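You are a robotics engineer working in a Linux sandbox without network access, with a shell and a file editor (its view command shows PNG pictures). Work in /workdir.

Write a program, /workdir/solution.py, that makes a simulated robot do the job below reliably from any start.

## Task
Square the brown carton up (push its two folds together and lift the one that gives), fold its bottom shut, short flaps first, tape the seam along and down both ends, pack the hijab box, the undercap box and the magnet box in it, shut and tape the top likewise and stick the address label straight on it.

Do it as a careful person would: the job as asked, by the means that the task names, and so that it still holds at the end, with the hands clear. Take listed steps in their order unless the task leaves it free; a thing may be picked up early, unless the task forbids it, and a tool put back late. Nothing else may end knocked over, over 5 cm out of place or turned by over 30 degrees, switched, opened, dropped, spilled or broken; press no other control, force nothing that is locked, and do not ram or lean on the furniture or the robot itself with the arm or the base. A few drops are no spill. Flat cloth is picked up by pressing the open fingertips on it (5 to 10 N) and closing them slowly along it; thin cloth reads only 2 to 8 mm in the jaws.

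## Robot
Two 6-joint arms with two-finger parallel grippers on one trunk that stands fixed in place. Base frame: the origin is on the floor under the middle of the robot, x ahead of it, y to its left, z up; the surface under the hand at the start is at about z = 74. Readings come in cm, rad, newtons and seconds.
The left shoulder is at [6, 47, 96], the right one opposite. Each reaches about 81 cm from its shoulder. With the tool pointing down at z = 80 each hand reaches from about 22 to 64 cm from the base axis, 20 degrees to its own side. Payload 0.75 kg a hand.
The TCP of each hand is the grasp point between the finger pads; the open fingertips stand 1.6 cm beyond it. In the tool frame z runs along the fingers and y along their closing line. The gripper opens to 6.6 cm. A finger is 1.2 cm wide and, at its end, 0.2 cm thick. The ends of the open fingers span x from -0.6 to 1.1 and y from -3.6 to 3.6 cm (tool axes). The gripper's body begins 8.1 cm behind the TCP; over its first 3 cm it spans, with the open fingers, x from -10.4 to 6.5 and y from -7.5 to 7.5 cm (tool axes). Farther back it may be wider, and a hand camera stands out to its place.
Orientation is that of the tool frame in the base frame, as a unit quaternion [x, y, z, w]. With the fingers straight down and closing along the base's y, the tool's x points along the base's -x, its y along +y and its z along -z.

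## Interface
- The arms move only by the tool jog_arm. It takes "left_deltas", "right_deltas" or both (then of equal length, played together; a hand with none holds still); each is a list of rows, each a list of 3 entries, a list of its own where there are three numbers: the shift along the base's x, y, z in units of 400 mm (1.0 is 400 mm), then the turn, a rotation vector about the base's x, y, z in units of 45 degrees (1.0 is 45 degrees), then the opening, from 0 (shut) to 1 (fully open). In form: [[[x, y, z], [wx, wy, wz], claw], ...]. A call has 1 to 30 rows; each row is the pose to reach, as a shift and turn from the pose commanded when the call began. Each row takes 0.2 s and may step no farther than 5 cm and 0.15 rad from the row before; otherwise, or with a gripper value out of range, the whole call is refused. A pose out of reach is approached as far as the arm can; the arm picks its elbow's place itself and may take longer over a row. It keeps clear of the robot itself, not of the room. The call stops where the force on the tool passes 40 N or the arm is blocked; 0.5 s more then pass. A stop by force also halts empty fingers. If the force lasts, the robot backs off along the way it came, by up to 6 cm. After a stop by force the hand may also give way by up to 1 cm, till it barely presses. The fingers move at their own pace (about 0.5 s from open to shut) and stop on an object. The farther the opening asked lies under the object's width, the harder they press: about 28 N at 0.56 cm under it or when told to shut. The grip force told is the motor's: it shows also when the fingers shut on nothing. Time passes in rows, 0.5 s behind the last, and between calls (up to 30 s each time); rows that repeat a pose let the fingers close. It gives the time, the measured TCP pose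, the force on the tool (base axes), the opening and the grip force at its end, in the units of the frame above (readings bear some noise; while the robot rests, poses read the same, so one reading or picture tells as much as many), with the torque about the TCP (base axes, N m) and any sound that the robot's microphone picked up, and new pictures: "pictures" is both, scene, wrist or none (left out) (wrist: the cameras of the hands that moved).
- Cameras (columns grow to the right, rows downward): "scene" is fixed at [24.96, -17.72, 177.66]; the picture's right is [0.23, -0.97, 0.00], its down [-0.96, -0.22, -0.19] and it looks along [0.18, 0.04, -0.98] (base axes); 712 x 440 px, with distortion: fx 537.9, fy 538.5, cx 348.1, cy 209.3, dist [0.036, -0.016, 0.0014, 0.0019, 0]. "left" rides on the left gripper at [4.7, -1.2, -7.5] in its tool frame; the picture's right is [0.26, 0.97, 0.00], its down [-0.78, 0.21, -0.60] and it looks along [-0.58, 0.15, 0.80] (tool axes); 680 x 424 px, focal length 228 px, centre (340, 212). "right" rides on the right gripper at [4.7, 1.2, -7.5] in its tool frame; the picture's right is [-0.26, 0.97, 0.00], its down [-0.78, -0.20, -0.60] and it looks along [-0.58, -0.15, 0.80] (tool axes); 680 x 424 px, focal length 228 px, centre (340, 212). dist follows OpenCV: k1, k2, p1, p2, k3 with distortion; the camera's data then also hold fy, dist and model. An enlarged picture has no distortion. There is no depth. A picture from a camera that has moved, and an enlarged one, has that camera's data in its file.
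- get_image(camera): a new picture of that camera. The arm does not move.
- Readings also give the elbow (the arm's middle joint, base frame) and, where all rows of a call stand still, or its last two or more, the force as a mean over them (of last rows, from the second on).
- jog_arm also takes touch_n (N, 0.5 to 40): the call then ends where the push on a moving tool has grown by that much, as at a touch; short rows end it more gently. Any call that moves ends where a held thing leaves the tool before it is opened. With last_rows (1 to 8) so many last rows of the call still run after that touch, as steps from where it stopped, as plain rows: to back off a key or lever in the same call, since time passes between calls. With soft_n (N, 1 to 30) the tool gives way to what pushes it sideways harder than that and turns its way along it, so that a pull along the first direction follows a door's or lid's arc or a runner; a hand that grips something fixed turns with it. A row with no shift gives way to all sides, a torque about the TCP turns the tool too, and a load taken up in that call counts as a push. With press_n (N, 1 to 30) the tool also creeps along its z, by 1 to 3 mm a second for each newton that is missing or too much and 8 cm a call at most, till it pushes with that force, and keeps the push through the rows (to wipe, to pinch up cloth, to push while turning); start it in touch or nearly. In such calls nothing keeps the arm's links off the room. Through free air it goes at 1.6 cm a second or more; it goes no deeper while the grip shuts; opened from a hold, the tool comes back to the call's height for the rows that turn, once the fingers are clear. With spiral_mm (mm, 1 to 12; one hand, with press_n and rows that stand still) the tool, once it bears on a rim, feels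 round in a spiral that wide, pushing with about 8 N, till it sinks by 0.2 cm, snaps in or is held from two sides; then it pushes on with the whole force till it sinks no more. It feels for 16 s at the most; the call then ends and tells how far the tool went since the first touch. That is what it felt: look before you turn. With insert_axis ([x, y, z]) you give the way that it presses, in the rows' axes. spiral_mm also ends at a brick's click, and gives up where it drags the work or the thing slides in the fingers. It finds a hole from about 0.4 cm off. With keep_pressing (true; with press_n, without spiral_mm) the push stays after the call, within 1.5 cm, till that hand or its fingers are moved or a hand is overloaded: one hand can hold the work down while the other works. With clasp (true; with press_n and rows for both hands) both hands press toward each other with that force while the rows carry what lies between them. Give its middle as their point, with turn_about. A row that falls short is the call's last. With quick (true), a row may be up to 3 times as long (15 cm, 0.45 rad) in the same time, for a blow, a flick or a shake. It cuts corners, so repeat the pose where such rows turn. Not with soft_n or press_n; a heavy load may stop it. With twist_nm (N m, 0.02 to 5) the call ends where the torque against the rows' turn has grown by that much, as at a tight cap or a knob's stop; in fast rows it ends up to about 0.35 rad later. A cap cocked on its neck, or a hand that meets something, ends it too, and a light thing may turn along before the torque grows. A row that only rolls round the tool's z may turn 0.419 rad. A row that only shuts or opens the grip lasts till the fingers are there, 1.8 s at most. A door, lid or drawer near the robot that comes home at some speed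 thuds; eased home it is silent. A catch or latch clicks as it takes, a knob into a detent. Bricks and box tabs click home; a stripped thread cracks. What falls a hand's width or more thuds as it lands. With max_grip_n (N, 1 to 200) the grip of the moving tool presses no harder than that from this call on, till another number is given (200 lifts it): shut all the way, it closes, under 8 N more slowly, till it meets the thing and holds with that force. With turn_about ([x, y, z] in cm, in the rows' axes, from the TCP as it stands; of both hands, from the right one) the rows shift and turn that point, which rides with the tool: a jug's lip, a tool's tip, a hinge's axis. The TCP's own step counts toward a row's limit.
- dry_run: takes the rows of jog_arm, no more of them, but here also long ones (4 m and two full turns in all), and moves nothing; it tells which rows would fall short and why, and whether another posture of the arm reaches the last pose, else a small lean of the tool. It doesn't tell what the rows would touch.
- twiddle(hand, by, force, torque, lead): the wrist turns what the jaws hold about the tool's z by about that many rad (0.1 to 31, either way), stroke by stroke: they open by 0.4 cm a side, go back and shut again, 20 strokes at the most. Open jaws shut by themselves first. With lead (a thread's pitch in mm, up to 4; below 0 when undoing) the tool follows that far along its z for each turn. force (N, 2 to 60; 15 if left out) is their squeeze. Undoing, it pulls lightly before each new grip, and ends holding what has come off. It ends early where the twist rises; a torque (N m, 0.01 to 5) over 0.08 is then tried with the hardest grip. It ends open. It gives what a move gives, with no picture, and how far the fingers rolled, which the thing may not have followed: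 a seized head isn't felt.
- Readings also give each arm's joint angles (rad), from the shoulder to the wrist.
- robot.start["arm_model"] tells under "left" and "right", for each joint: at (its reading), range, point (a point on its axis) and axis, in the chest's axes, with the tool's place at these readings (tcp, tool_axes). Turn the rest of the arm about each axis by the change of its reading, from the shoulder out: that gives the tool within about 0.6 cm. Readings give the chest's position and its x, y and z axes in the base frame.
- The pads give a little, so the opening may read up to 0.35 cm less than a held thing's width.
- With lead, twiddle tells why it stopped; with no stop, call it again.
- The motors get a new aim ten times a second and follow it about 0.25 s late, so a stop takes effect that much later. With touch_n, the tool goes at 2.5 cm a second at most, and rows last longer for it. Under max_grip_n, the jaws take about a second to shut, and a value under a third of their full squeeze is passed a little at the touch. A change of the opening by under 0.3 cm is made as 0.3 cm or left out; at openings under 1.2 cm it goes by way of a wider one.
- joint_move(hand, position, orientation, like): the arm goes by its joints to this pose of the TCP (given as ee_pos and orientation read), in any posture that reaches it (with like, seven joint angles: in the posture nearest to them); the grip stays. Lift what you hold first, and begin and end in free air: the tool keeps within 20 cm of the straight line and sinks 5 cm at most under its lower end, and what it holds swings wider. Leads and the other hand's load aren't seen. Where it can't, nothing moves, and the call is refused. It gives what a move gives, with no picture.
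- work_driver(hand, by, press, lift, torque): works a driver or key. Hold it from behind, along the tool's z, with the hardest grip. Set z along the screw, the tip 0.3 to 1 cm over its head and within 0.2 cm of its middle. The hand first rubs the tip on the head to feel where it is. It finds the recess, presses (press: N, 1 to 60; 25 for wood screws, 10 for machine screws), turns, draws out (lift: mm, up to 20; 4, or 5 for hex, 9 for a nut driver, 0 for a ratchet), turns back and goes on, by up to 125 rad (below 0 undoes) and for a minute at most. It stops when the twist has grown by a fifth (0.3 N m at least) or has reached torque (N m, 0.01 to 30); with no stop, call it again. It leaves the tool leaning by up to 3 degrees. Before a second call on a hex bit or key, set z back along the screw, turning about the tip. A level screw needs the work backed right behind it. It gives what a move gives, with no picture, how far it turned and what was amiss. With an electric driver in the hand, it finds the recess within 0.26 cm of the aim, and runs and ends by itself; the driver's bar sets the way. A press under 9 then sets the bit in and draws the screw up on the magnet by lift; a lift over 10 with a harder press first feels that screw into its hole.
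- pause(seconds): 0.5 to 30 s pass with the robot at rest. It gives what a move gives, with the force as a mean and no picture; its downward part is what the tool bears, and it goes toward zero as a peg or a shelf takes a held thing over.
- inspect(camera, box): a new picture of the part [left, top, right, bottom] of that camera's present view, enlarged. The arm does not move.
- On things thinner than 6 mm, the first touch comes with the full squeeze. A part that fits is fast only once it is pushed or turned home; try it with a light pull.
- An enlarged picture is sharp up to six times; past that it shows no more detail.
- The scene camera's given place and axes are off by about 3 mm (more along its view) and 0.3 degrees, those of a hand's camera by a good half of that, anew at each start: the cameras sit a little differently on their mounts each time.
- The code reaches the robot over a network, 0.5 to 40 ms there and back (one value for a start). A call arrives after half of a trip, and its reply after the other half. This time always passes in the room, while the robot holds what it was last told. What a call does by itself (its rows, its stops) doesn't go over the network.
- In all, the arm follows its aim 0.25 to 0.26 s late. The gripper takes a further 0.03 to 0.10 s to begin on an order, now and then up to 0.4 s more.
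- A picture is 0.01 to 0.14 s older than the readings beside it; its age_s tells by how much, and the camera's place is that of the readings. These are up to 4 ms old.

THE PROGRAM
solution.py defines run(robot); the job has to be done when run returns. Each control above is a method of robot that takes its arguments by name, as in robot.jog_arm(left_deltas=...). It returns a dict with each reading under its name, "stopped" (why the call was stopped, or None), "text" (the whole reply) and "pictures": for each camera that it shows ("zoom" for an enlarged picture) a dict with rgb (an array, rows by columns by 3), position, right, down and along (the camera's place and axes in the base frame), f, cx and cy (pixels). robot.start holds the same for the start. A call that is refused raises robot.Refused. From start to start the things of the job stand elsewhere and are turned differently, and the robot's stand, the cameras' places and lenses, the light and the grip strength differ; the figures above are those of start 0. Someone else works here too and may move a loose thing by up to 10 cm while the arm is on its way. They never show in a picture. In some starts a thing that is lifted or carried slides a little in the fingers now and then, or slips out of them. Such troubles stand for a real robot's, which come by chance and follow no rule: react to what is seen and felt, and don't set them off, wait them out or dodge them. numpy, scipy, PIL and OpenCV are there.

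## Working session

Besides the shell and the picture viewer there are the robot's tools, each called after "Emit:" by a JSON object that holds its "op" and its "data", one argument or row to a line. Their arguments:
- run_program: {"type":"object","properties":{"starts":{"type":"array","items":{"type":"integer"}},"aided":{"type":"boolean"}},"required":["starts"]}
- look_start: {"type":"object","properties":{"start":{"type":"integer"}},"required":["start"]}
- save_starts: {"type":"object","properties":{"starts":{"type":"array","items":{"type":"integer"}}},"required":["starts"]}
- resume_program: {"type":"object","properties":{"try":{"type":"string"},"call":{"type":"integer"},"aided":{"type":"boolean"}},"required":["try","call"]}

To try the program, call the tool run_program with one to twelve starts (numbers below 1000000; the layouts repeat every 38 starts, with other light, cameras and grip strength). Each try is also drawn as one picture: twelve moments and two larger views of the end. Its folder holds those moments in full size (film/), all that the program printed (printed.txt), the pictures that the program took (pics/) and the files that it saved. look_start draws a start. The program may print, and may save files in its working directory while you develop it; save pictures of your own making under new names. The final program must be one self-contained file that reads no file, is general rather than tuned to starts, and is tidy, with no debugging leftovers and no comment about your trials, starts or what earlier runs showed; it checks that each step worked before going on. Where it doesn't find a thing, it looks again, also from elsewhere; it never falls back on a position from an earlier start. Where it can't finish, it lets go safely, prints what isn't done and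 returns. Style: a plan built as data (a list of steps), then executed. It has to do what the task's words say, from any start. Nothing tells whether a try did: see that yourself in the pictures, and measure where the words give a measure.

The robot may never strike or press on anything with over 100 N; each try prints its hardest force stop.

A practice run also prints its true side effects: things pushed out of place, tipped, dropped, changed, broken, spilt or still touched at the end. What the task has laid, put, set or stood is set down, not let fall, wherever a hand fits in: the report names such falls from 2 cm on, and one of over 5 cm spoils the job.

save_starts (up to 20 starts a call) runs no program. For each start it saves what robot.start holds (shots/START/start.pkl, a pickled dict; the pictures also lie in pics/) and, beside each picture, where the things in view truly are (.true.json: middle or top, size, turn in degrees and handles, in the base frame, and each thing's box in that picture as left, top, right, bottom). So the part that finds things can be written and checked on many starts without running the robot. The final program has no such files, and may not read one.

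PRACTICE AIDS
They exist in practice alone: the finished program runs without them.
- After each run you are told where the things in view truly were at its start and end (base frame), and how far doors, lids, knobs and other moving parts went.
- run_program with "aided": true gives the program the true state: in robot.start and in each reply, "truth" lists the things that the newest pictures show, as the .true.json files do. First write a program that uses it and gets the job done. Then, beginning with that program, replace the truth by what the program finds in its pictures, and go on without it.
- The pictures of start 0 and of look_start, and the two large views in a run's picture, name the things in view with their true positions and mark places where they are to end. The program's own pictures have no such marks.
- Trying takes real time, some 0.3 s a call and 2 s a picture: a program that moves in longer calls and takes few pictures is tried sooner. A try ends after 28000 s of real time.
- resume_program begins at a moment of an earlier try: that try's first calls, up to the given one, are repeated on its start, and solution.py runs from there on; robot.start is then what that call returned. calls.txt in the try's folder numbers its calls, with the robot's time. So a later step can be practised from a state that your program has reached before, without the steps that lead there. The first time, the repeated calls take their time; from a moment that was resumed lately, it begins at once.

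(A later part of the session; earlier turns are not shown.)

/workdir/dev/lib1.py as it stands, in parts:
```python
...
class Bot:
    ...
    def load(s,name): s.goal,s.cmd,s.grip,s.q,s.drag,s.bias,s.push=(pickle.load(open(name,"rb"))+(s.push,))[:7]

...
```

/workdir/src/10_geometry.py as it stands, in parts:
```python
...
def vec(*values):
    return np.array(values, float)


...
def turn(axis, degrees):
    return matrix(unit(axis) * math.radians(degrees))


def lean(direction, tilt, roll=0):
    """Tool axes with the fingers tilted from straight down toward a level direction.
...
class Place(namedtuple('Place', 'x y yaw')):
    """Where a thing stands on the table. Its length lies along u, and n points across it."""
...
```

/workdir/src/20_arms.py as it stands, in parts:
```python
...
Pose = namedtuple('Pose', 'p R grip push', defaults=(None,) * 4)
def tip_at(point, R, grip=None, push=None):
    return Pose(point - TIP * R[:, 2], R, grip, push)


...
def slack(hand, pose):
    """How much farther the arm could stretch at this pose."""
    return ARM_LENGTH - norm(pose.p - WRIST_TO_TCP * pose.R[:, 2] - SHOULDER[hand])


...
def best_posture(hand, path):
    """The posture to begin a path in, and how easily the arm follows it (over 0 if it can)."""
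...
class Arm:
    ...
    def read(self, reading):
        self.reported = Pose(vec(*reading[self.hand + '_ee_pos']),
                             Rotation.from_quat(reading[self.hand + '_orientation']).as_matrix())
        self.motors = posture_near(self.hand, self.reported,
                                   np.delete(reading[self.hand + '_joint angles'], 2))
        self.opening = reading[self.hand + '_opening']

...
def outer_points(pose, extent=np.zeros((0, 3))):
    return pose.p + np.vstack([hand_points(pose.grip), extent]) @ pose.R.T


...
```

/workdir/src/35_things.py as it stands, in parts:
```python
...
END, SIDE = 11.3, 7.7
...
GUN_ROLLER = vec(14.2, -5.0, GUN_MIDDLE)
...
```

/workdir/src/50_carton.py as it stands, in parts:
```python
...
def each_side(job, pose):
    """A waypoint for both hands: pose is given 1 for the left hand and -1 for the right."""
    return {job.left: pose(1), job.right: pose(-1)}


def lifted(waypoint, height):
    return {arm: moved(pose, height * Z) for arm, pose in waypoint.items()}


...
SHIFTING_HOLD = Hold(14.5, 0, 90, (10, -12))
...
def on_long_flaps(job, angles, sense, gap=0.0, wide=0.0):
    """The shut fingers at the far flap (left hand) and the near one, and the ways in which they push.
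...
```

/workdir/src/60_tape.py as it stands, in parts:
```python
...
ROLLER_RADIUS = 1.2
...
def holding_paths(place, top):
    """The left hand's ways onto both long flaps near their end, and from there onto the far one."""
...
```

Emit:
{"op": "resume_program", "data": {
  "try": "131_start7",
  "call": 211,
  "aided": true
}}

```text
start 7: the program ran to its end; ended at 530 s after 116 calls; force stops 0; side effects: none; picture: runs/136_start7/film.png
truly, at the start (base frame, cm): brown carton middle [36.4, -12.8, 74.2], turned -75.0 degrees; hijab box middle [46.8, 6.5, 75.9], turned 2.0 degrees; brown carton inside top [32.1, -13.9, 81.8], turned -75.0 degrees; undercap box middle [31.0, 15.3, 75.7], turned -136.0 degrees; magnet box middle [43.4, 21.4, 75.3], turned -15.0 degrees; address label middle [58.7, 20.7, 81.5], turned -55.0 degrees; brown carton back wall middle [40.2, -27.3, 75.1], turned to 178.0 degrees (shut 90.0, open 0.0); brown carton left wall middle [35.5, -9.4, 74.8], turned to 2.0 degrees (shut 90.0, open 0.0); brown carton front bottom flap middle [27.8, -15.0, 74.2], turned to 0.0 degrees (shut 90.0, open 0.0); brown carton front top flap middle [45.0, -10.5, 74.2], turned to 0.0 degrees (shut 90.0, open 0.0); brown carton back bottom flap middle [31.6, -29.5, 75.1], turned to 0.0 degrees (shut 90.0, open 0.0); brown carton left bottom flap middle [27.3, -11.5, 74.8], turned to 0.0 degrees (shut 90.0, open 0.0); brown carton back top flap middle [48.8, -25.0, 75.1], turned to 0.0 degrees (shut 90.0, open 0.0); brown carton left top flap middle [43.7, -7.2, 74.8], turned to 0.0 degrees (shut 90.0, open 0.0); rung bracket middle [32.5, 35.5, 76.1], turned -94.0 degrees; rung bracket middle [38.3, 35.5, 76.1], turned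 -90.0 degrees
truly, at the end (base frame, cm): brown carton middle [31.0, -10.0, 86.6], turned -53.0 degrees; hijab box middle [42.5, 29.0, 75.9], turned 15.0 degrees; brown carton inside top [37.1, -5.4, 91.1], turned -53.0 degrees; undercap box middle [30.6, 23.0, 75.7], turned -105.0 degrees; magnet box middle [46.8, 22.0, 75.3], turned -16.0 degrees; address label middle [58.7, 20.7, 81.5], turned -55.0 degrees; red tape gun middle [54.4, -50.7, 76.9], turned 9.0 degrees; ring cap middle [63.5, -72.5, 74.7], turned 90.0 degrees; rung bracket middle [32.5, 35.5, 76.1], turned -94.0 degrees; rung bracket middle [38.3, 35.5, 76.1], turned -90.0 degrees; ring cap middle [69.5, -78.0, 74.7], turned 90.0 degrees; rung bracket middle [44.1, 35.5, 76.1], turned -86.0 degrees; rung middle [46.5, 40.7, 75.9], turned 0.0 degrees; rung middle [46.5, 45.5, 75.9], turned 0.0 degrees; rung bracket middle [49.9, 35.5, 76.1], turned -94.0 degrees; rung rest middle [46.5, 45.5, 75.0], turned -90.0 degrees
truly, parts that move: brown carton back wall turns from 90 (shut) to 0 (open) degrees: 178 at the start, 178 to 178 on the way, 178 at the end; brown carton left wall turns from 90 (shut) to 0 (open) degrees: 2 at the start, 2 to 89.1 on the way, 89.1 at the end; brown carton front bottom flap turns from 90 (shut) to 0 (open) degrees: 0 at the start, 0 to 53.1 on the way, 53.1 at the end; brown carton front top flap turns from 90 (shut) to 0 (open) degrees: 0 at the start, 0 to 0 on the way, 0 at the end; brown carton back bottom flap turns from 90 (shut) to 0 (open) degrees: 0 at the start, 0 to 53 on the way, 53 at the end; brown carton left bottom flap turns from 90 (shut) to 0 (open) degrees: 0 at the start, 0 to 0 on the way, 0 at the end; brown carton back top flap turns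 from 90 (shut) to 0 (open) degrees: 0 at the start, 0 to 0 on the way, 0 at the end; brown carton left top flap turns from 90 (shut) to 0 (open) degrees: 0 at the start, 0 to 0 on the way, 0 at the end
```

```bash
cd /workdir; cat runs/136_start7/log.txt | cut -c1-200
```

```text
-3.4 2.6 12 20
   gun [49.6, -50.2, 3.7]
   shut e 7 hold [-4.2, -2.0, 2.5] open 2.19 tilt 0 lag [0.1, 0.0, 0.1]
   arc 15 e 32 hold [-4.6, -2.0, 2.1] open 2.19 tilt 16 lag [-0.3, -0.2, 0.0]
   arc 30 e 50 hold [-4.8, -2.0, 1.9] open 2.19 tilt 29 lag [-0.1, -0.1, 0.2]
   arc 45 e 50 hold [-4.7, -2.0, 1.8] open 2.19 tilt 29 lag [-0.2, -0.3, 0.2]
   up e 50 hold [-4.8, -2.0, 1.8] open 2.19 tilt 29 lag [-0.3, -0.3, 0.4]
   tight e 50 hold [-4.7, -2.0, 1.8] open 2.19 tilt 29 lag [-0.4, -0.3, 0.3]
   down e 10 hold [-4.2, -2.1, 2.5] open 2.18 tilt 1 lag [-0.4, -0.0, -0.3]
-3.4 2.0 12 20
   gun [50.2, -50.4, 5.7]
   shut e 7 hold [-4.1, -2.1, 2.0] open 2.19 tilt 0 lag [-0.0, 0.1, -0.0]
   arc 15 e 31 hold [-4.5, -2.1, 1.9] open 2.19 tilt 15 lag [-0.3, -0.1, 0.1]
   arc 30 e 49 hold [-4.8, -2.1, 1.6] open 2.19 tilt 28 lag [-0.2, -0.1, 0.3]
   arc 45 e 49 hold [-4.7, -2.0, 1.6] open 2.19 tilt 28 lag [-0.3, -0.1, 0.3]
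   up e 49 hold [-4.8, -2.0, 1.6] open 2.19 tilt 29 lag [-0.3, -0.2, 0.5]
   tight e 48 hold [-4.8, -2.0, 1.6] open 2.19 tilt 28 lag [-0.4, -0.2, 0.2]
   down e 8 hold [-4.2, -2.0, 2.3] open 2.19 tilt 0 lag [-0.3, -0.1, -0.3]
-3.4 2.0 200 20
   gun [50.6, -50.3, 6.4]
   shut e 7 hold [-4.3, -2.0, 2.0] open 2.19 tilt 0 lag [0.1, 0.0, 0.0]
   arc 15 e 15 hold [-4.5, -2.0, 2.0] open 2.19 tilt 0 lag [-0.3, 0.1, 0.2]
   arc 30 e 20 hold [-4.6, -2.1, 2.0] open 2.19 tilt 0 lag [-0.3, 0.0, 0.1]
   arc 45 e 26 hold [-4.7, -2.0, 2.0] open 2.19 tilt 5 lag [-0.3, 0.1, 0.1]
   up e 30 hold [-4.8, -2.1, 1.9] open 2.19 tilt 10 lag [-0.3, 0.1, 0.3]
   tight e 32 hold [-4.9, -2.0, 1.9] open 2.19 tilt 12 lag [-0.4, 0.1, 0.2]
   down e 7 hold [-4.5, -2.1, 2.2] open 2.19 tilt 1 lag [-0.5, 0.2, -0.3]
-3.4 2.0 8 20
   gun [51.6, -50.5, 6.4]
   shut e 7 hold [-4.3, -1.6, 2.0] open 3.42 tilt 0 lag [0.1, -0.1, 0.0]
   arc 15 e 23 hold [-3.5, -2.1, 4.4] open 2.23 tilt 8 lag [-0.5, 0.3, -0.0]
   arc 30 e 45 hold [-3.9, -2.0, 4.2] open 2.19 tilt 24 lag [-0.5, 0.2, 0.1]
   arc 45 e 61 hold [-4.0, -1.9, 3.9] open 2.19 tilt 41 lag [-0.4, 0.2, 0.0]
   up e 63 hold [-4.0, -1.8, 3.9] open 2.19 tilt 42 lag [-0.4, 0.1, 0.4]
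   tight e 63 hold [-4.0, -1.8, 3.8] open 2.18 tilt 43 lag [-0.5, 0.2, 0.2]
   down e 10 hold [-3.3, -2.1, 4.3] open 2.19 tilt 0 lag [-1.8, 0.3, -2.4]
-3.4 2.3 12 7
   gun [52.7, -51.0, 7.1]
   shut e 7 hold [-4.2, -2.0, 2.1] open 2.19 tilt 0 lag [0.1, 0.0, 0.2]
   arc 15 e 24 hold [-4.4, -2.0, 2.0] open 2.19 tilt 16 lag [-0.5, -0.1, 0.1]
   arc 30 e 39 hold [-4.7, -2.0, 1.7] open 2.19 tilt 32 lag [-0.5, -0.1, 0.0]
   arc 45 e 49 hold [-4.7, -2.0, 1.5] open 2.19 tilt 41 lag [-0.4, -0.2, 0.0]
   up e 49 hold [-4.9, -2.0, 1.5] open 2.19 tilt 41 lag [-0.5, -0.1, 0.5]
   tight e 49 hold [-4.9, -1.9, 1.6] open 2.19 tilt 41 lag [-0.5, -0.2, 0.4]
   down e 10 hold [-4.4, -2.1, 2.3] open 2.19 tilt 1 lag [-0.8, -0.1, -0.4]
```

```bash
cd /workdir; sed -n 175,487p src/50_carton.py
```

```text
    ways = [start.toward(goal, share)._replace(yaw=start.yaw) for share in np.linspace(0, 1, 9)]
    first = next((index for index, place in enumerate(ways) if both_reach(place)), 8)
    return right_only, ways[min(first + 1, 8)]


def aimed_off(aim, goal, reached):
    """Where to aim next for a goal, after aiming like this has brought a thing that far."""
    return Place(*(aim + np.clip(np.subtract(goal, reached), (-1, -1, -5), (1, 1, 5))))


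def slide_flat_carton(job):
    """Slides the flat carton under the fingertips to where both hands can work on it."""
    body, goal, aim = job.body, job.squaring, job.squaring
    find_flat_carton(job)
    for _ in range(7):
        start = job.carton
        if start.near(goal, 1.5, 5):
            return
        hands, end = next_slide(job, start, aim)
        body.travel([hands(start, 5), hands(end)])
        body.settle(*hands(start))
        seen = fit_flat_carton(job.look(), start, 2, 5)
        stayed = seen and seen.near(start, 1.2, 3)
        if stayed:
            body.move([hands(start), hands(start, push=6)], speed=1)
            body.move([hands(start.toward(end, share), push=6) for share in np.linspace(0.2, 1, 5)],
                      speed=1, spin=0.05)
            body.move([hands(end), hands(end, 8)], speed=2)
        find_flat_carton(job)
        if stayed and end is aim:
            aim = aimed_off(aim, goal, job.carton)
    if not job.carton.near(goal, 2.5, 7):
        raise Trouble('the flat carton does not slide into place')


def on_arc(hinge, u, angle, radius=WIDTH):
    sin, cos = sin_cos(angle)
    return hinge + radius * (cos * u + sin * Z)


def raise_fold(job, finger_height):
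    """Pushes the two folds together and lifts the right one until the carton is square.

    Gives the hinge that the fold turns about, or None if the carton stayed flat.
    """
    body, left, right, u = job.body, job.left, job.right, job.carton.u
    down = squaring_poses(job, job.carton)
    body.travel([lifted(down, 7), down])
    body.move([lifted(down, 1.5)])
    body.settle(left, right)
    seen = fit_flat_carton(job.look(), job.carton, 2, 5)
    if not seen or not seen.near(job.carton, 0.7, 2.5):
        body.move([lifted(down, 8)])
        return None
    right.point = OUTER_FINGER
    body.move([lifted(down, 0.9)], speed=0.6)
    body.touch_down(body.arms, 1.75, 0.25)
    body.move([{left: Pose(left.pose.p - 0.3 * Z), right: Pose(right.pose.p + finger_height * Z)}],
              speed=0.7)
    for _ in range(3):
        body.shift(right, -0.65 * u)
        body.level(right)
    body.shift(right, -1.8 * u, speed=0.7)
    hinge = right.place() - WIDTH * u - 0.52 * Z

    def arc(angle, inward, ahead=0.5):
        return right.at(on_arc(hinge, u, angle, WIDTH - inward) - ahead * u, down[right].R)

    body.go(right, arc(14, 1.8, 0), arc(14, 0, 4), speed=0.6)
    body.go(right, arc(25, 2.8), arc(40, 2.2), arc(55, 1.6), speed=1.2)
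    seen = fit_lying_carton(job.zoom(job.carton.at(4, 0, 6), 22), job.carton, 2, range(2, 80, 4))
    if seen and seen[1] > 30:
        body.go(right, arc(65, 1.4), arc(75, 1.3), arc(86, 1.3), speed=1.2)
        return hinge
    body.go(right, arc(40, 1), arc(20, 0), arc(10, -1), arc(10, -3), speed=1.2)
    body.move([lifted(down, 8)], speed=2)
    right.empty()
    return None


def bend_past_square(job, hinge):
    """Rolls the right hand out of the fold onto the top wall, and leans the carton over with it."""
    body, left, right, place = job.body, job.left, job.right, job.carton
    fold, stop, u = right.place(), left.goal.p, place.u
    angle = math.degrees(math.acos((fold - hinge) @ u / WIDTH))
    body.go(right, right.at(fold, turn(place.n, 6) @ lean(place.n, 0), push=-4 * u - 6 * Z), spin=0.06)
    right.point = INNER_FINGER
    hinge = fold - FOLD_GRIP * OPENING * u + 0.3 * Z - on_arc(ZERO, u, angle)

    def on_top(angle, down, ahead=0.0):
        return right.at(on_arc(hinge, u, angle), turn(place.n, -10) @ lean(place.n, 18),
                        push=-ahead * u - down * Z)

    body.go(right, on_top(angle, 12, 4), spin=0.06)
    body.go(left, Pose(stop - 2 * u + Z), Pose(stop - 14 * u + 14 * Z))
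    body.go(right, on_top(92, 12, 4), on_top(102, 11, 2.5), on_top(112, 9.5, 1), on_top(123, 8),
            on_top(135, 7), speed=1.2)
    body.wait(30)
    body.go(right, on_top(122, 5), on_top(110, 3), on_top(98, 2), on_top(92, 0), speed=1.2)
    body.shift(right, 6 * Z, speed=2)
    right.empty()


def square_up(job):
    for finger_height in (0.88, 0.8, 0.96, 0.88, 0.72, 1.04):
        slide_flat_carton(job)
        hinge = raise_fold(job, finger_height)
        if hinge is not None:
            break
    else:
        raise Trouble('the flat carton does not open')
    bend_past_square(job, hinge)
    note_carton(job, job.carton, WIDTH + 0.5)
    if abs(find_lying_carton(job) - 90) > 13:
        raise Trouble('the carton does not stay square')


def move_carton(job, stages, force):
    """Squeezes the carton between both hands and takes it through the stages.

    Each stage gives the hands' poses for a gap to the carton or a squeeze on it.
    """
    body, first, last = job.body, stages[0], stages[-1]
    spread = job.rim and min(job.flaps.near, job.flaps.far) < -15
    approach = [lifted(first(9), 12), first(9), first(2)] if spread else [lifted(first(4), 16), first(2)]
    retreat = [last(9), lifted(last(9), 12)] if spread else [last(4), lifted(last(6), 16)]
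    way = first(0, 1)[job.left].push
    body.travel(approach + [stage() for stage in stages])
    confirm_carton(job)
    body.move(approach[1:])
    body.settle(job.left, job.right)
    body.move([first()], speed=1)
    squeeze = force
    for _ in range(4):
        body.move([first(0, squeeze)], speed=1)
        missing = force - (job.right.force() - job.left.force()) @ way / 2
        squeeze = float(np.clip(squeeze + 1.1 * missing, 0, force + 6))
        if abs(missing) < 1:
            break
    else:
        body.move(approach[::-1], speed=2)
        raise Trouble('the hands do not get hold of the carton')
    body.move([stage(0, squeeze) for stage in stages[:-1]], speed=2)
    body.move([last(0, squeeze), last(), last(2)], speed=1)
    body.move(retreat, speed=3, may_stop=True)


def carry_carton(job, stages, force):
    """Carries the carton by its ends through places, each with its hold."""
    move_carton(job, [partial(clasp, job, *stage) for stage in stages], force)


def raised(hold, height):
    return hold._replace(up=hold.up + height)


def stand_bottom_up(job):
    """Lifts the squared carton by its ends and stands it on its open top flaps."""
    job.rim = None
    find_lying_carton(job)
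    start, goal = job.carton, working_place(job)
    over, high = goal._replace(yaw=start.yaw), raised(STOOD_UP_HOLD, 5.5)
    stages = [(start, LYING_HOLD), (start, LYING_HOLD._replace(up=high.up))]
    stages += [(over, Hold(high.up, 2.5 * roll / 45 - 2.5, roll, (10 - roll / 9,) * 2))
               for roll in range(0, 91, 10)]
    stages += [(over.toward(goal, share), high._replace(tilts=(8 * share, -8 * share)))
               for share in np.linspace(0.1, 1, 10)]
    carry_carton(job, stages + [(goal, raised(STOOD_UP_HOLD, up)) for up in (2, -0.2)], 5)
    job.rim, job.flaps = BOTTOM_UP, OPEN
    note_carton(job, goal, 2 * TUBE)
    find_carton(job)


def shift_carton(job, goal, distance=2.0, angle=3.5):
    """Brings the standing carton to a place, unless it is near enough."""
    aim = goal
    find_carton(job)
    for _ in range(3):
        if job.carton.near(goal, distance, angle):
            return
        way = [job.carton.toward(aim, share) for share in np.linspace(0, 1, 7)]
        if job.rim == UPRIGHT:
            move_carton(job, [partial(cradle, job, place) for place in way], 4)
        else:
            stages = [(place, raised(SHIFTING_HOLD, 1.5)) for place in way]
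            carry_carton(job, [(way[0], SHIFTING_HOLD), *stages, (aim, SHIFTING_HOLD)], 5)
        note_carton(job, aim, job.room.blocks['carton'].height)
        find_carton(job)
        aim = aimed_off(aim, goal, job.carton)
    if not job.carton.near(goal, distance + 1, angle + 3):
        raise Trouble('the carton does not come to its place')


def turn_over(job):
    """Lifts the carton by its ends and turns it from its top flaps onto its taped bottom."""
    job.rim, job.flaps, goal = BOTTOM_UP, SHUT, job.flipping
    shift_carton(job, goal)
    start = job.carton
    stages = [(start.toward(goal, share), Hold(18.5, 0, 188 - 180 * share, (-11 * sin_cos(180 * share)[1],) * 2))
              for share in np.linspace(0, 1, 19)]
    carry_carton(job, [(start, FLIP_HOLD)] + stages + [(goal, raised(FLIPPED_HOLD, up)) for up in (2, -0.4)], 7)
    job.rim, job.flaps = UPRIGHT, OPEN
    note_carton(job, goal, UPRIGHT + FLAP)
    find_carton(job)


def fold_short_flaps(job, angle=152):
    """Folds both short flaps in and pinches each against its wall, so that they stay down."""
    shift_carton(job, working_place(job), 3, 6)
    body, place, hinge = job.body, job.carton, job.rim - 0.35

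    def at(inward, up, push_in=0, push_down=0, grip=1.0):
        def pose(side):
            way = side * place.u
            return tip_at(place.at(0, 3, hinge + up) + (inward - END + 0.2) * way, lean(place.n, 20),
                          grip, push_in * way - push_down * Z)
        return each_side(job, pose)

    body.travel([at(-7, 10), at(1.4, -2.8)])
    confirm_carton(job)
    body.move([at(-7, 6)])
    body.settle(job.left, job.right)
    body.move([at(-4.5, 5.7), at(-3.4, 5.5, 2), at(-1, 4.5, 2, 2), at(1, 2.7, 1, 3),
               at(1.6, 0.5, 0, 3), at(1.4, -2.8, 0, 3)], speed=1.5)
    spans = {arm: min(OPENING, 0.55 + (TABLE + hinge + 0.4 - arm.place()[2])
                      * math.tan(math.radians(180 - angle))) for arm in body.arms}
    body.move([{arm: at(span / 2 - 0.2, -2.8, 0, 2, 1 + (span / OPENING - 1) * share)[arm]
                for arm, span in spans.items()} for share in (0.3, 0.6, 1)], hold=4, may_stop=True)
    body.wait(10)
    body.move([at(1.2, -2.8)], hold=2, may_stop=True)
    body.move([at(1.2, 2), at(-5, 11)], speed=2)
    find_carton(job, SHORT_FOLDED)
    if min(job.flaps.left, job.flaps.right) < 60:
        raise Trouble('the short flaps do not stay down')


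def on_long_flaps(job, angles, sense, gap=0.0, wide=0.0):
    """The shut fingers at the far flap (left hand) and the near one, and the ways in which they push.

    sense is 1 to fold the flaps in and -1 to spread them. wide takes the hands farther apart.
    """
    place = job.carton

    def pose(side):
        inward, (sin, cos) = -side * place.n, sin_cos(angles[int(side < 0)])
        along, way = sin * inward + cos * Z, sense * (cos * inward - sin * Z)
        swing, tilt, offset = (-30, 55 - 9 * max(sin, 0), 0.9 + 0.6 * sense) if side > 0 else (115, 35, 0)
        hinge = place.at(offset, 0, job.rim) - (SIDE - wide * min(sin, 0)) * inward
        tip = hinge + 5.6 * along - (gap + 0.15 + 0.45 * cos) * way
        return tip_at(tip, lean(heading(place.yaw + swing), tilt, -90 * side), 0, way)

    return each_side(job, pose)


def pushing(waypoint, forces):
    return {arm: pose._replace(push=forces.get(arm, 0) * pose.push) for arm, pose in waypoint.items()}


def bend_long_flaps(job, first, last, rest):
    """Turns both long flaps at once, pushing as hard as it takes to keep up with them.

    The angles are those of the far flap and the near one. The hands leave them at the angles rest.
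    Tells whether the flaps gave way.
    """
    body, sense, spans = job.body, np.sign(last - rest)[0], np.abs(last - first)

    def beside(angles, gap=0.0, wide=0.0):
        return pushing(on_long_flaps(job, angles, sense, gap, wide), {})

    entry = [lifted(beside(first, 3.5, 3), 6), beside(first, 3.5, 3), beside(first, 3.5)]
    body.travel(entry + [beside(first), beside(last)])
    confirm_carton(job)
    body.move(entry[1:])
    body.settle(job.left, job.right)
    body.move([beside(first, 0.3)], speed=1.5)
    forces = dict.fromkeys(body.arms, 4.5)
    for turned in np.linspace(12, spans.max(), 1 + int(spans.max() / 14)):
        waypoint = on_long_flaps(job, first + sense * np.minimum(turned, spans), sense)
        for _ in range(3):
            free = body.move([pushing(waypoint, forces)], speed=1.5, may_stop=True)
            lags = {arm: (pose.p - arm.pose.p) @ pose.push for arm, pose in waypoint.items()}
            for arm, pose in waypoint.items():
                more = np.clip(0.7 * lags[arm] / arm.give(pose.push), -2.5, 2.5)
                forces[arm] = float(np.clip(forces[arm] + more, 0, 10))
            if max(lags.values()) < 0.7 or not free:
                break
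        if sum(lags.values()) > 3 or not free:
            body.move(entry[::-1], speed=1.5)
            return False
    body.wait(10)
    leaving = [beside(angles) for angles in np.linspace(last, rest, 7)] + [lifted(beside(rest, 1), 6)]
    for arms in ([job.left], [job.right]) if sense > 0 else [body.arms]:
        body.move([{arm: waypoint[arm] for arm in arms} for waypoint in leaving], speed=1.5)
    return True


def fold_long_flaps(job):
    shift_carton(job, working_place(job), 3, 5)
    folded = bend_long_flaps(job, vec(job.flaps.far, job.flaps.near), vec(90, 90), vec(20, 20))
    find_carton(job, AJAR if folded else None)
    if not folded and max(job.flaps.near, job.flaps.far) < 15:
        fold_short_flaps(job)
    if not folded or min(job.flaps.near, job.flaps.far) < 30:
        raise Trouble('the long flaps do not fold down')


def spread_long_flaps(job):
    """Bends the long flaps outward, so that the hand that packs fits between them."""
    shift_carton(job, job.standing)
    bend_long_flaps(job, np.minimum((job.flaps.far, job.flaps.near), 0), vec(-66, -74), vec(-10, -10))
    find_carton(job, Flaps(-SPREAD, 0, -SPREAD, 0))
    if max(job.flaps.near, job.flaps.far) > -20:
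        raise Trouble('the long flaps do not stay spread')
```

```bash
cd /workdir; cat src/70_parking.py; grep -n "shift_carton\|working_place\|job.standing" src/75_boxes.py src/80_label.py
```

```text
# --------------------------------------------------------------------------------------------
# Making room: the boxes wait where they are out of the way and can be taken to be packed
# --------------------------------------------------------------------------------------------

# How far the fingers are tilted along the box, and how far along it they hold it.
Grasp = namedtuple('Grasp', 'tilt along')
SPREAD = 34


def on_box(box, grasp, place=Place(0, 0, 0)):
    return Pose(place.at(grasp.along, 0, box.size[2] - 0.6), lean(place.u, grasp.tilt), 1)


def packing_grasp(box):
    """The grasp that keeps the hand's camera inside the wall when the box lies across the carton."""
    return Grasp(22, min(3.0, box.size[0] / 2 - 3.2))


def descent_points(pose):
    return np.vstack([outer_points(moved(pose, up * Z)) for up in (0, 5)])


def can_reach(job, pose, without, spare=0.4):
    """Whether the left hand can come down to a pose."""
    if slack('left', pose) < 3.5:
        return False
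    points = descent_points(pose)
    return (job.room.clearance(points, without) > spare and points[:, 2].min() > TABLE + 0.2
            and best_posture('left', [moved(pose, 6 * Z), pose])[1] > -0.03)


def possible_grasps(job, box, place, without):
    """The grasps that take a box from a place, each with the way round that it goes with."""
    far = box.size[0] / 2 - 2.2
    for spare, tilt, along, way in itertools.product((1.0, 0.4), (0, 15, -15, 28, -28, 40), (0, -far, far),
                                                     place.both_ways()):
        if can_reach(job, on_box(box, Grasp(tilt, along), way), without, spare):
            yield Grasp(tilt, along), way


def footprint(box):
    length, width, _ = box.size
    return grid((-length / 2, length / 2), (-width / 2, width / 2), 1, 1.4).reshape(-1, 3)


def drag_plan(job, box):
    """The shut fingers' pose on a box and a shift that brings it to where it can be grasped, or None."""
    start = job.boxes[box]
    home = bearing(SHOULDER['left'] - start.at())
    for length, turned in itertools.product((4, 7, 10, 13), (0, 30, -30, 60, -60, 90, -90, 130, -130)):
        shift = length * heading(home + turned)
        end = Place(*(start.at() + shift)[:2], start.yaw)
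        swept = np.vstack([start.toward(end, share).world(footprint(box)) for share in (0.3, 0.6, 1)])
        if (job.room.clearance(swept, [box.name]) < 0.6 or job.room.elbow_room(swept).min() < 0.5
                or not any(possible_grasps(job, box, end, [box.name]))):
            continue
        for tilt, roll, swing in itertools.product((20, 35, 48), (0, 90, -90), (0, 20, -20)):
            pose = tip_at(start.at(up=box.size[2]), lean(-heading(home + swing), tilt, roll), 0)
            if all(can_reach(job, moved(pose, share * shift), [box.name]) for share in (0, 0.5, 1)):
                return pose, shift
    return None


def open_carton(place):
    return Block(place, 2 * END, 2 * (SIDE + FLAP * sin_cos(SPREAD)[0]), UPRIGHT + FLAP)


def needed_points(job):
    """The low points that the carton and the hands take up until the boxes are packed."""
    points = [standing_points(job, job.standing)]
    if job.rim != UPRIGHT:
        points.append(flipping_points(job, job.flipping))
    if job.rim is None:
        slide = [job.carton.toward(job.squaring, share) for share in np.linspace(0, 1, 6)]
        points += [squaring_points(job, job.squaring)] + [flat_points(place) for place in slide]
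    points = np.vstack(points)
    return points[points[:, 2] < TABLE + 4.8]


class Spots:
    """The places where a box could wait if it were the only one: its own first, then the roomiest."""

    def __init__(self, job, box):
        room, needed = job.room, spatial.cKDTree(needed_points(job)[:, :2])
        hold = on_box(box, packing_grasp(box))
        self.body, self.hand = Place(0, 0, 0).world(footprint(box)), descent_points(hold)
        self.places = np.array(job.boxes[box].both_ways() + list(itertools.product(
            np.arange(26.5, 58), np.arange(6, 42), range(0, 360, 15))))
        self.spare = np.full(len(self.places), 1.0)
        self._need(4.0, [hold.p - WRIST_TO_TCP * hold.R[:, 2]],
                   lambda wrists: ARM_LENGTH - np.linalg.norm(wrists - SHOULDER['left'], axis=-1))
        self._need(0.5, self.body, room.elbow_room)
        self._need(0.7, self.body, partial(room.distances, without=MOVABLE))
        self._need(1.0, self.body, lambda points: needed.query(points[..., :2])[0])
        self._need(1.0, self.hand, partial(block_distance, open_carton(job.standing)))
        self._need(0.5, self.hand, partial(room.distances, without=MOVABLE))
        own = (self.places[:, :2] == job.boxes[box][:2]).all(axis=1)
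        away = np.linalg.norm(self.places[:, :2] - job.standing[:2], axis=1)
        self.places = self.places[np.argsort(-(9 * own + self.spare + away / 100))]

    def _world(self, points):
        (x, y, z), (middle_x, middle_y, yaw) = np.transpose(points), self.places.T[..., None]
        sin, cos = np.sin(np.radians(yaw)), np.cos(np.radians(yaw))
        return np.stack(np.broadcast_arrays(middle_x + x * cos - y * sin, middle_y + x * sin + y * cos, z),
                        axis=-1)

    def _need(self, least, points, distance):
        spare = np.minimum(self.spare, distance(self._world(points)).min(axis=1) - least)
        self.places, self.spare = self.places[spare > 0], spare[spare > 0]

    def clear_of(self, beside, under_hand):
        """Those that keep the box clear of some blocks, and the hand that takes it of others."""
        good = np.ones(len(self.places), bool)
        for blocks, points, least in ((beside, self.body, 1.2), (under_hand, self.hand, 0.7)):
            for block in blocks:
                good &= block_distance(block, self._world(points)).min(axis=1) > least
        return [Place(*place) for place in self.places[good]]


def parking_plan(job, spots, settled):
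    """Moves that bring all boxes to spots where none blocks the hand's way to another, or None.

    settled holds the pose from which each box that already has its spot will be taken.
    """
    for box in [box for box in spots if box not in settled]:
        start, tried, order = job.boxes[box], [], BOXES.index(box)
        grasps = list(itertools.islice(possible_grasps(job, box, start, [box.name]), 6))
        hands = np.vstack([descent_points(settled[other]) for other in BOXES[:order] if other in settled]
                          + [ZERO])
        for goal in spots[box].clear_of(
                [job.room.blocks[other.name] for other in job.boxes if other != box],
                [job.room.blocks[other.name] for other in BOXES[order:] if other in settled]):
            stays, hold = goal.near(start, 0.01, 0.01), on_box(box, packing_grasp(box), goal)
            if len(tried) == 16 or not (stays or grasps):
                break
            if (any(goal.near(place, 2.5, 25) for place in tried)
                    or block_distance(Block(goal, *box.size), hands).min() < 0.7
                    or best_posture('left', [moved(hold, 6 * Z), hold])[1] < 0.05):
                continue
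            moves = ((box, grasp, way, end) for grasp, way in grasps for end in goal.both_ways()
                     if can_reach(job, on_box(box, grasp, end), [box.name]))
            moves = [] if stays else list(itertools.islice(moves, 1))
            if stays or moves:
                tried.append(goal)
                note_box(job, box, goal)
                rest = parking_plan(job, spots, {**settled, box: hold})
                note_box(job, box, start)
                if rest is not None:
                    return moves + rest
    return [] if len(settled) == len(spots) else None
src/75_boxes.py:92:    standing = [job.standing] if job.rim else standing_places(job)
src/75_boxes.py:94:    for job.flipping, job.standing in itertools.product(flipping, standing):
src/75_boxes.py:156:    shift_carton(job, job.standing, 2.5, 7)
src/80_label.py:114:        shift_carton(job, job.standing, 4, 8)
```

```bash
cd /workdir; cat > dev/t66.py <<'E'
exec(open('/workdir/dev/load.py').read())
out=END+ROLLER_RADIUS
PATH=((-32,out+3,2),(-32,out,-5),(-28,out,2.6),(3,8,1.2),(3,-9,1.2),(50,-out-.8,2),(56,-out-.9,-2),(32,-out,-5))
hold=Pose(vec(-3.95,-1.8,1.75),lean(X,49,180)); point=(GUN_ROLLER-hold.p)@hold.R
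def poses(place,top):
    r=[]
    for tilt,a,up in PATH:
        R=turn(place.n,-tilt)@np.column_stack([-Z,place.u,-place.n])@hold.R
        r.append(Pose(place.at(a,0,top+up)-R@point,R,0))
    return r
class J: left='left'; right='right'
def ease(ws): return min(best_posture(h,[w[h] for w in ws])[1] for h in ('left','right'))
def fold(place,rim):
    j=J(); j.carton=place; j.rim=rim
    def at(inward,up): return each_side(j,lambda side: tip_at(place.at(0,3,rim-.35+up)+(inward-END+.2)*side*place.u,lean(place.n,20),1))
    return ease([at(-7,10),at(1.4,-2.8)]), ease([lifted(on_long_flaps(j,(0,0),1,3.5,3),6),on_long_flaps(j,(0,0),1),on_long_flaps(j,(90,90),1)])
for x in (33,35,37,39,42):
  for y in (-8,-11,-14,-17):
    rows=[]
    for yaw in range(-62,-33,3):
        place=Place(x,y,yaw); s=''; m=9
        for top in (17.85,10.65):
            P=poses(place,top); e=best_posture('right',P)[1]; H=holding_paths(place,top); l=best_posture('left',H)[1]
            near=min(spatial.distance.cdist(outer_points(p),outer_points(H[4])).min() for p in P[4:])
            f=fold(place,top-.2); m=min(m,e,l+0.1)
            s+=f" | ease {e:5.2f} slack {slack('right',P[0]):4.1f} {slack('right',P[6]):4.1f} L {l:5.2f} near {near:4.1f} fold {f[0]:5.2f} {f[1]:5.2f}"
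        rows.append((m,f'{x} {y} {yaw}'+s))
    print(max(rows)[1])
E
python dev/t66.py
```

```text
33 -8 -35 | ease  0.13 slack  4.8  5.5 L  0.08 near  5.2 fold  0.01  0.07 | ease  0.35 slack  7.5  7.0 L  0.27 near  3.0 fold  0.13 -0.06
33 -11 -38 | ease  0.26 slack  6.7  6.5 L  0.13 near  5.2 fold -0.22  0.13 | ease  0.43 slack  9.6  8.1 L  0.32 near  3.0 fold -0.11  0.00
33 -14 -41 | ease  0.37 slack  8.4  7.7 L  0.18 near  5.2 fold -0.46  0.20 | ease  0.43 slack 11.3  9.2 L  0.38 near  3.0 fold -0.35  0.08
33 -17 -44 | ease  0.49 slack  9.8  8.8 L  0.21 near  5.2 fold -0.70  0.13 | ease  0.43 slack 12.8 10.5 L  0.18 near  3.0 fold -0.59  0.15
35 -8 -38 | ease  0.01 slack  4.6  4.1 L  0.11 near  5.2 fold -0.01  0.16 | ease  0.21 slack  7.3  5.6 L  0.31 near  3.0 fold  0.11  0.04
35 -11 -38 | ease  0.14 slack  4.9  6.9 L  0.15 near  5.2 fold -0.28  0.16 | ease  0.42 slack  7.7  8.5 L  0.35 near  3.0 fold -0.17  0.04
35 -14 -41 | ease  0.31 slack  6.6  8.0 L  0.18 near  5.2 fold -0.52  0.24 | ease  0.43 slack  9.4  9.6 L  0.38 near  3.0 fold -0.41  0.12
35 -17 -41 | ease  0.30 slack  6.5 10.8 L  0.23 near  5.2 fold -0.80  0.06 | ease  0.43 slack  9.4 12.5 L  0.11 near  3.0 fold -0.69  0.13
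37 -8 -38 | ease -0.07 slack  2.8  4.4 L  0.12 near  5.2 fold -0.07  0.20 | ease  0.20 slack  5.5  5.9 L  0.33 near  3.0 fold  0.04  0.08
37 -11 -41 | ease  0.12 slack  4.7  5.4 L  0.15 near  5.2 fold -0.30  0.26 | ease  0.35 slack  7.4  7.0 L  0.38 near  3.0 fold -0.19  0.14
37 -14 -44 | ease  0.26 slack  6.4  6.6 L  0.20 near  5.2 fold -0.54  0.19 | ease  0.44 slack  9.2  8.1 L  0.18 near  3.0 fold -0.43  0.21
37 -17 -47 | ease  0.37 slack  7.8  7.7 L  0.08 near  5.2 fold -0.77 -0.10 | ease  0.43 slack 10.7  9.3 L  0.07 near  5.2 fold -0.67 -0.01
39 -8 -41 | ease -0.12 slack  2.6  2.8 L  0.15 near  5.2 fold -0.11  0.29 | ease  0.07 slack  5.3  4.2 L  0.36 near  3.0 fold  0.01  0.17
39 -11 -44 | ease -0.01 slack  4.5  3.8 L  0.19 near  5.2 fold -0.33  0.32 | ease  0.18 slack  7.2  5.3 L  0.27 near  3.0 fold -0.22  0.22
39 -14 -44 | ease  0.11 slack  4.6  6.7 L  0.22 near  5.2 fold -0.61  0.08 | ease  0.38 slack  7.3  8.3 L  0.05 near  3.0 fold -0.50  0.17
39 -17 -44 | ease  0.10 slack  4.5  9.6 L  0.04 near  5.2 fold -0.88 -0.17 | ease  0.37 slack  7.2 11.2 L  0.08 near  5.2 fold -0.78 -0.08
42 -8 -44 | ease -0.29 slack  1.6  1.0 L  0.19 near  5.2 fold -0.19  0.28 | ease -0.10 slack  4.2  2.5 L  0.27 near  3.0 fold -0.08  0.26
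42 -11 -44 | ease -0.17 slack  1.8  3.9 L  0.23 near  5.2 fold -0.45  0.10 | ease  0.09 slack  4.4  5.4 L  0.07 near  3.0 fold -0.35  0.23
42 -14 -47 | ease -0.01 slack  3.4  5.0 L -0.06 near  5.2 fold -0.68 -0.19 | ease  0.26 slack  6.1  6.5 L  0.02 near  5.2 fold -0.58 -0.05
42 -17 -47 | ease -0.02 slack  3.3  7.9 L -0.26 near  5.2 fold -0.95 -0.38 | ease  0.25 slack  6.0  9.5 L -0.19 near  5.2 fold -0.85 -0.29
```

```bash
cd /workdir; cat > dev/t67.py <<'E'
exec(open('/workdir/dev/t66.py').read().split('for x in')[0])
j=J()
def clasp_ease(place):
    f=partial(clasp,j,place,SHIFTING_HOLD); ws=[lifted(f(4),16),f(2),f(0),f(4),lifted(f(6),16)]
    return [round(best_posture(h,[w[h] for w in ws])[1],2) for h in ('left','right')]
def cradle_ease(place):
    f=partial(cradle,j,place); ws=[lifted(f(4),16),f(2),f(0),f(4),lifted(f(6),16)]
    return [round(best_posture(h,[w[h] for w in ws])[1],2) for h in ('left','right')]
print(clasp_ease(Place(37,-6,-52)),cradle_ease(Place(37,-4,-49)))
for x in (32,35,37,42):
  for y in (-11,-14,-17,-20):
    for yaw in (-42,-46,-50,-54):
        place=Place(x,y,yaw); P=poses(place,17.85)
        e=best_posture('right',P)[1]; l=best_posture('left',holding_paths(place,17.85))[1]
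        if e>-0.1 and l>-0.1: print(x,y,yaw,f'tape {e:.2f} L {l:.2f} {best_posture("left",holding_paths(place,10.65))[1]:.2f}','clasp',*clasp_ease(place),'cradle',*cradle_ease(place))
E
python dev/t67.py
```

```text
[np.float64(0.3), np.float64(0.17)] [np.float64(0.52), np.float64(0.55)]
32 -11 -42 tape 0.03 L 0.13 0.34 clasp 0.42 0.08 cradle 0.28 0.43
32 -14 -42 tape 0.30 L 0.17 0.38 clasp 0.46 0.03 cradle 0.24 0.41
32 -14 -46 tape 0.10 L 0.16 0.39 clasp 0.47 0.08 cradle 0.3 0.37
32 -14 -50 tape -0.10 L 0.18 0.33 clasp 0.46 0.12 cradle 0.37 0.55
32 -17 -42 tape 0.52 L 0.20 0.20 clasp 0.41 -0.02 cradle 0.2 0.39
32 -17 -46 tape 0.37 L 0.20 0.19 clasp 0.43 0.02 cradle 0.27 0.43
32 -17 -50 tape 0.18 L 0.22 0.09 clasp 0.45 0.07 cradle 0.35 0.47
32 -17 -54 tape -0.01 L 0.16 0.05 clasp 0.46 0.11 cradle 0.43 0.48
32 -20 -42 tape 0.54 L 0.11 0.06 clasp 0.36 -0.08 cradle 0.17 0.37
32 -20 -46 tape 0.49 L 0.18 0.06 clasp 0.38 -0.03 cradle 0.25 0.34
32 -20 -50 tape 0.44 L 0.06 0.07 clasp 0.4 0.01 cradle 0.33 0.4
32 -20 -54 tape 0.27 L -0.07 0.00 clasp 0.41 0.05 cradle 0.4 0.43
35 -11 -42 tape 0.07 L 0.14 0.37 clasp 0.44 0.05 cradle 0.31 0.51
35 -14 -42 tape 0.35 L 0.18 0.35 clasp 0.45 0.0 cradle 0.27 0.48
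35 -14 -46 tape 0.14 L 0.19 0.25 clasp 0.47 0.06 cradle 0.34 0.44
35 -14 -50 tape -0.07 L 0.22 0.15 clasp 0.48 0.11 cradle 0.41 0.39
35 -17 -42 tape 0.35 L 0.23 0.11 clasp 0.4 -0.05 cradle 0.23 0.46
35 -17 -46 tape 0.41 L 0.23 0.03 clasp 0.42 0.0 cradle 0.31 0.42
35 -17 -50 tape 0.21 L 0.11 0.07 clasp 0.43 0.05 cradle 0.39 0.38
35 -17 -54 tape 0.01 L -0.03 0.05 clasp 0.44 0.1 cradle 0.41 0.52
35 -20 -42 tape 0.33 L 0.06 0.10 clasp 0.35 -0.1 cradle 0.21 0.44
35 -20 -46 tape 0.52 L 0.01 0.08 clasp 0.37 -0.05 cradle 0.29 0.41
37 -11 -42 tape 0.09 L 0.16 0.38 clasp 0.46 -0.05 cradle 0.32 0.55
37 -14 -42 tape 0.18 L 0.19 0.23 clasp 0.44 -0.03 cradle 0.29 0.53
37 -14 -46 tape 0.15 L 0.21 0.13 clasp 0.46 0.04 cradle 0.36 0.49
37 -14 -50 tape -0.06 L 0.19 0.03 clasp 0.47 0.09 cradle 0.44 0.45
37 -17 -42 tape 0.18 L 0.23 0.05 clasp 0.4 -0.06 cradle 0.26 0.5
37 -17 -46 tape 0.38 L 0.11 0.06 clasp 0.41 -0.01 cradle 0.34 0.47
37 -17 -50 tape 0.22 L -0.02 0.05 clasp 0.42 0.04 cradle 0.41 0.43
37 -20 -42 tape 0.15 L 0.01 0.08 clasp 0.34 -0.11 cradle 0.24 0.48
42 -14 -46 tape -0.06 L -0.02 0.06 clasp 0.43 -0.3 cradle 0.41 0.61
```

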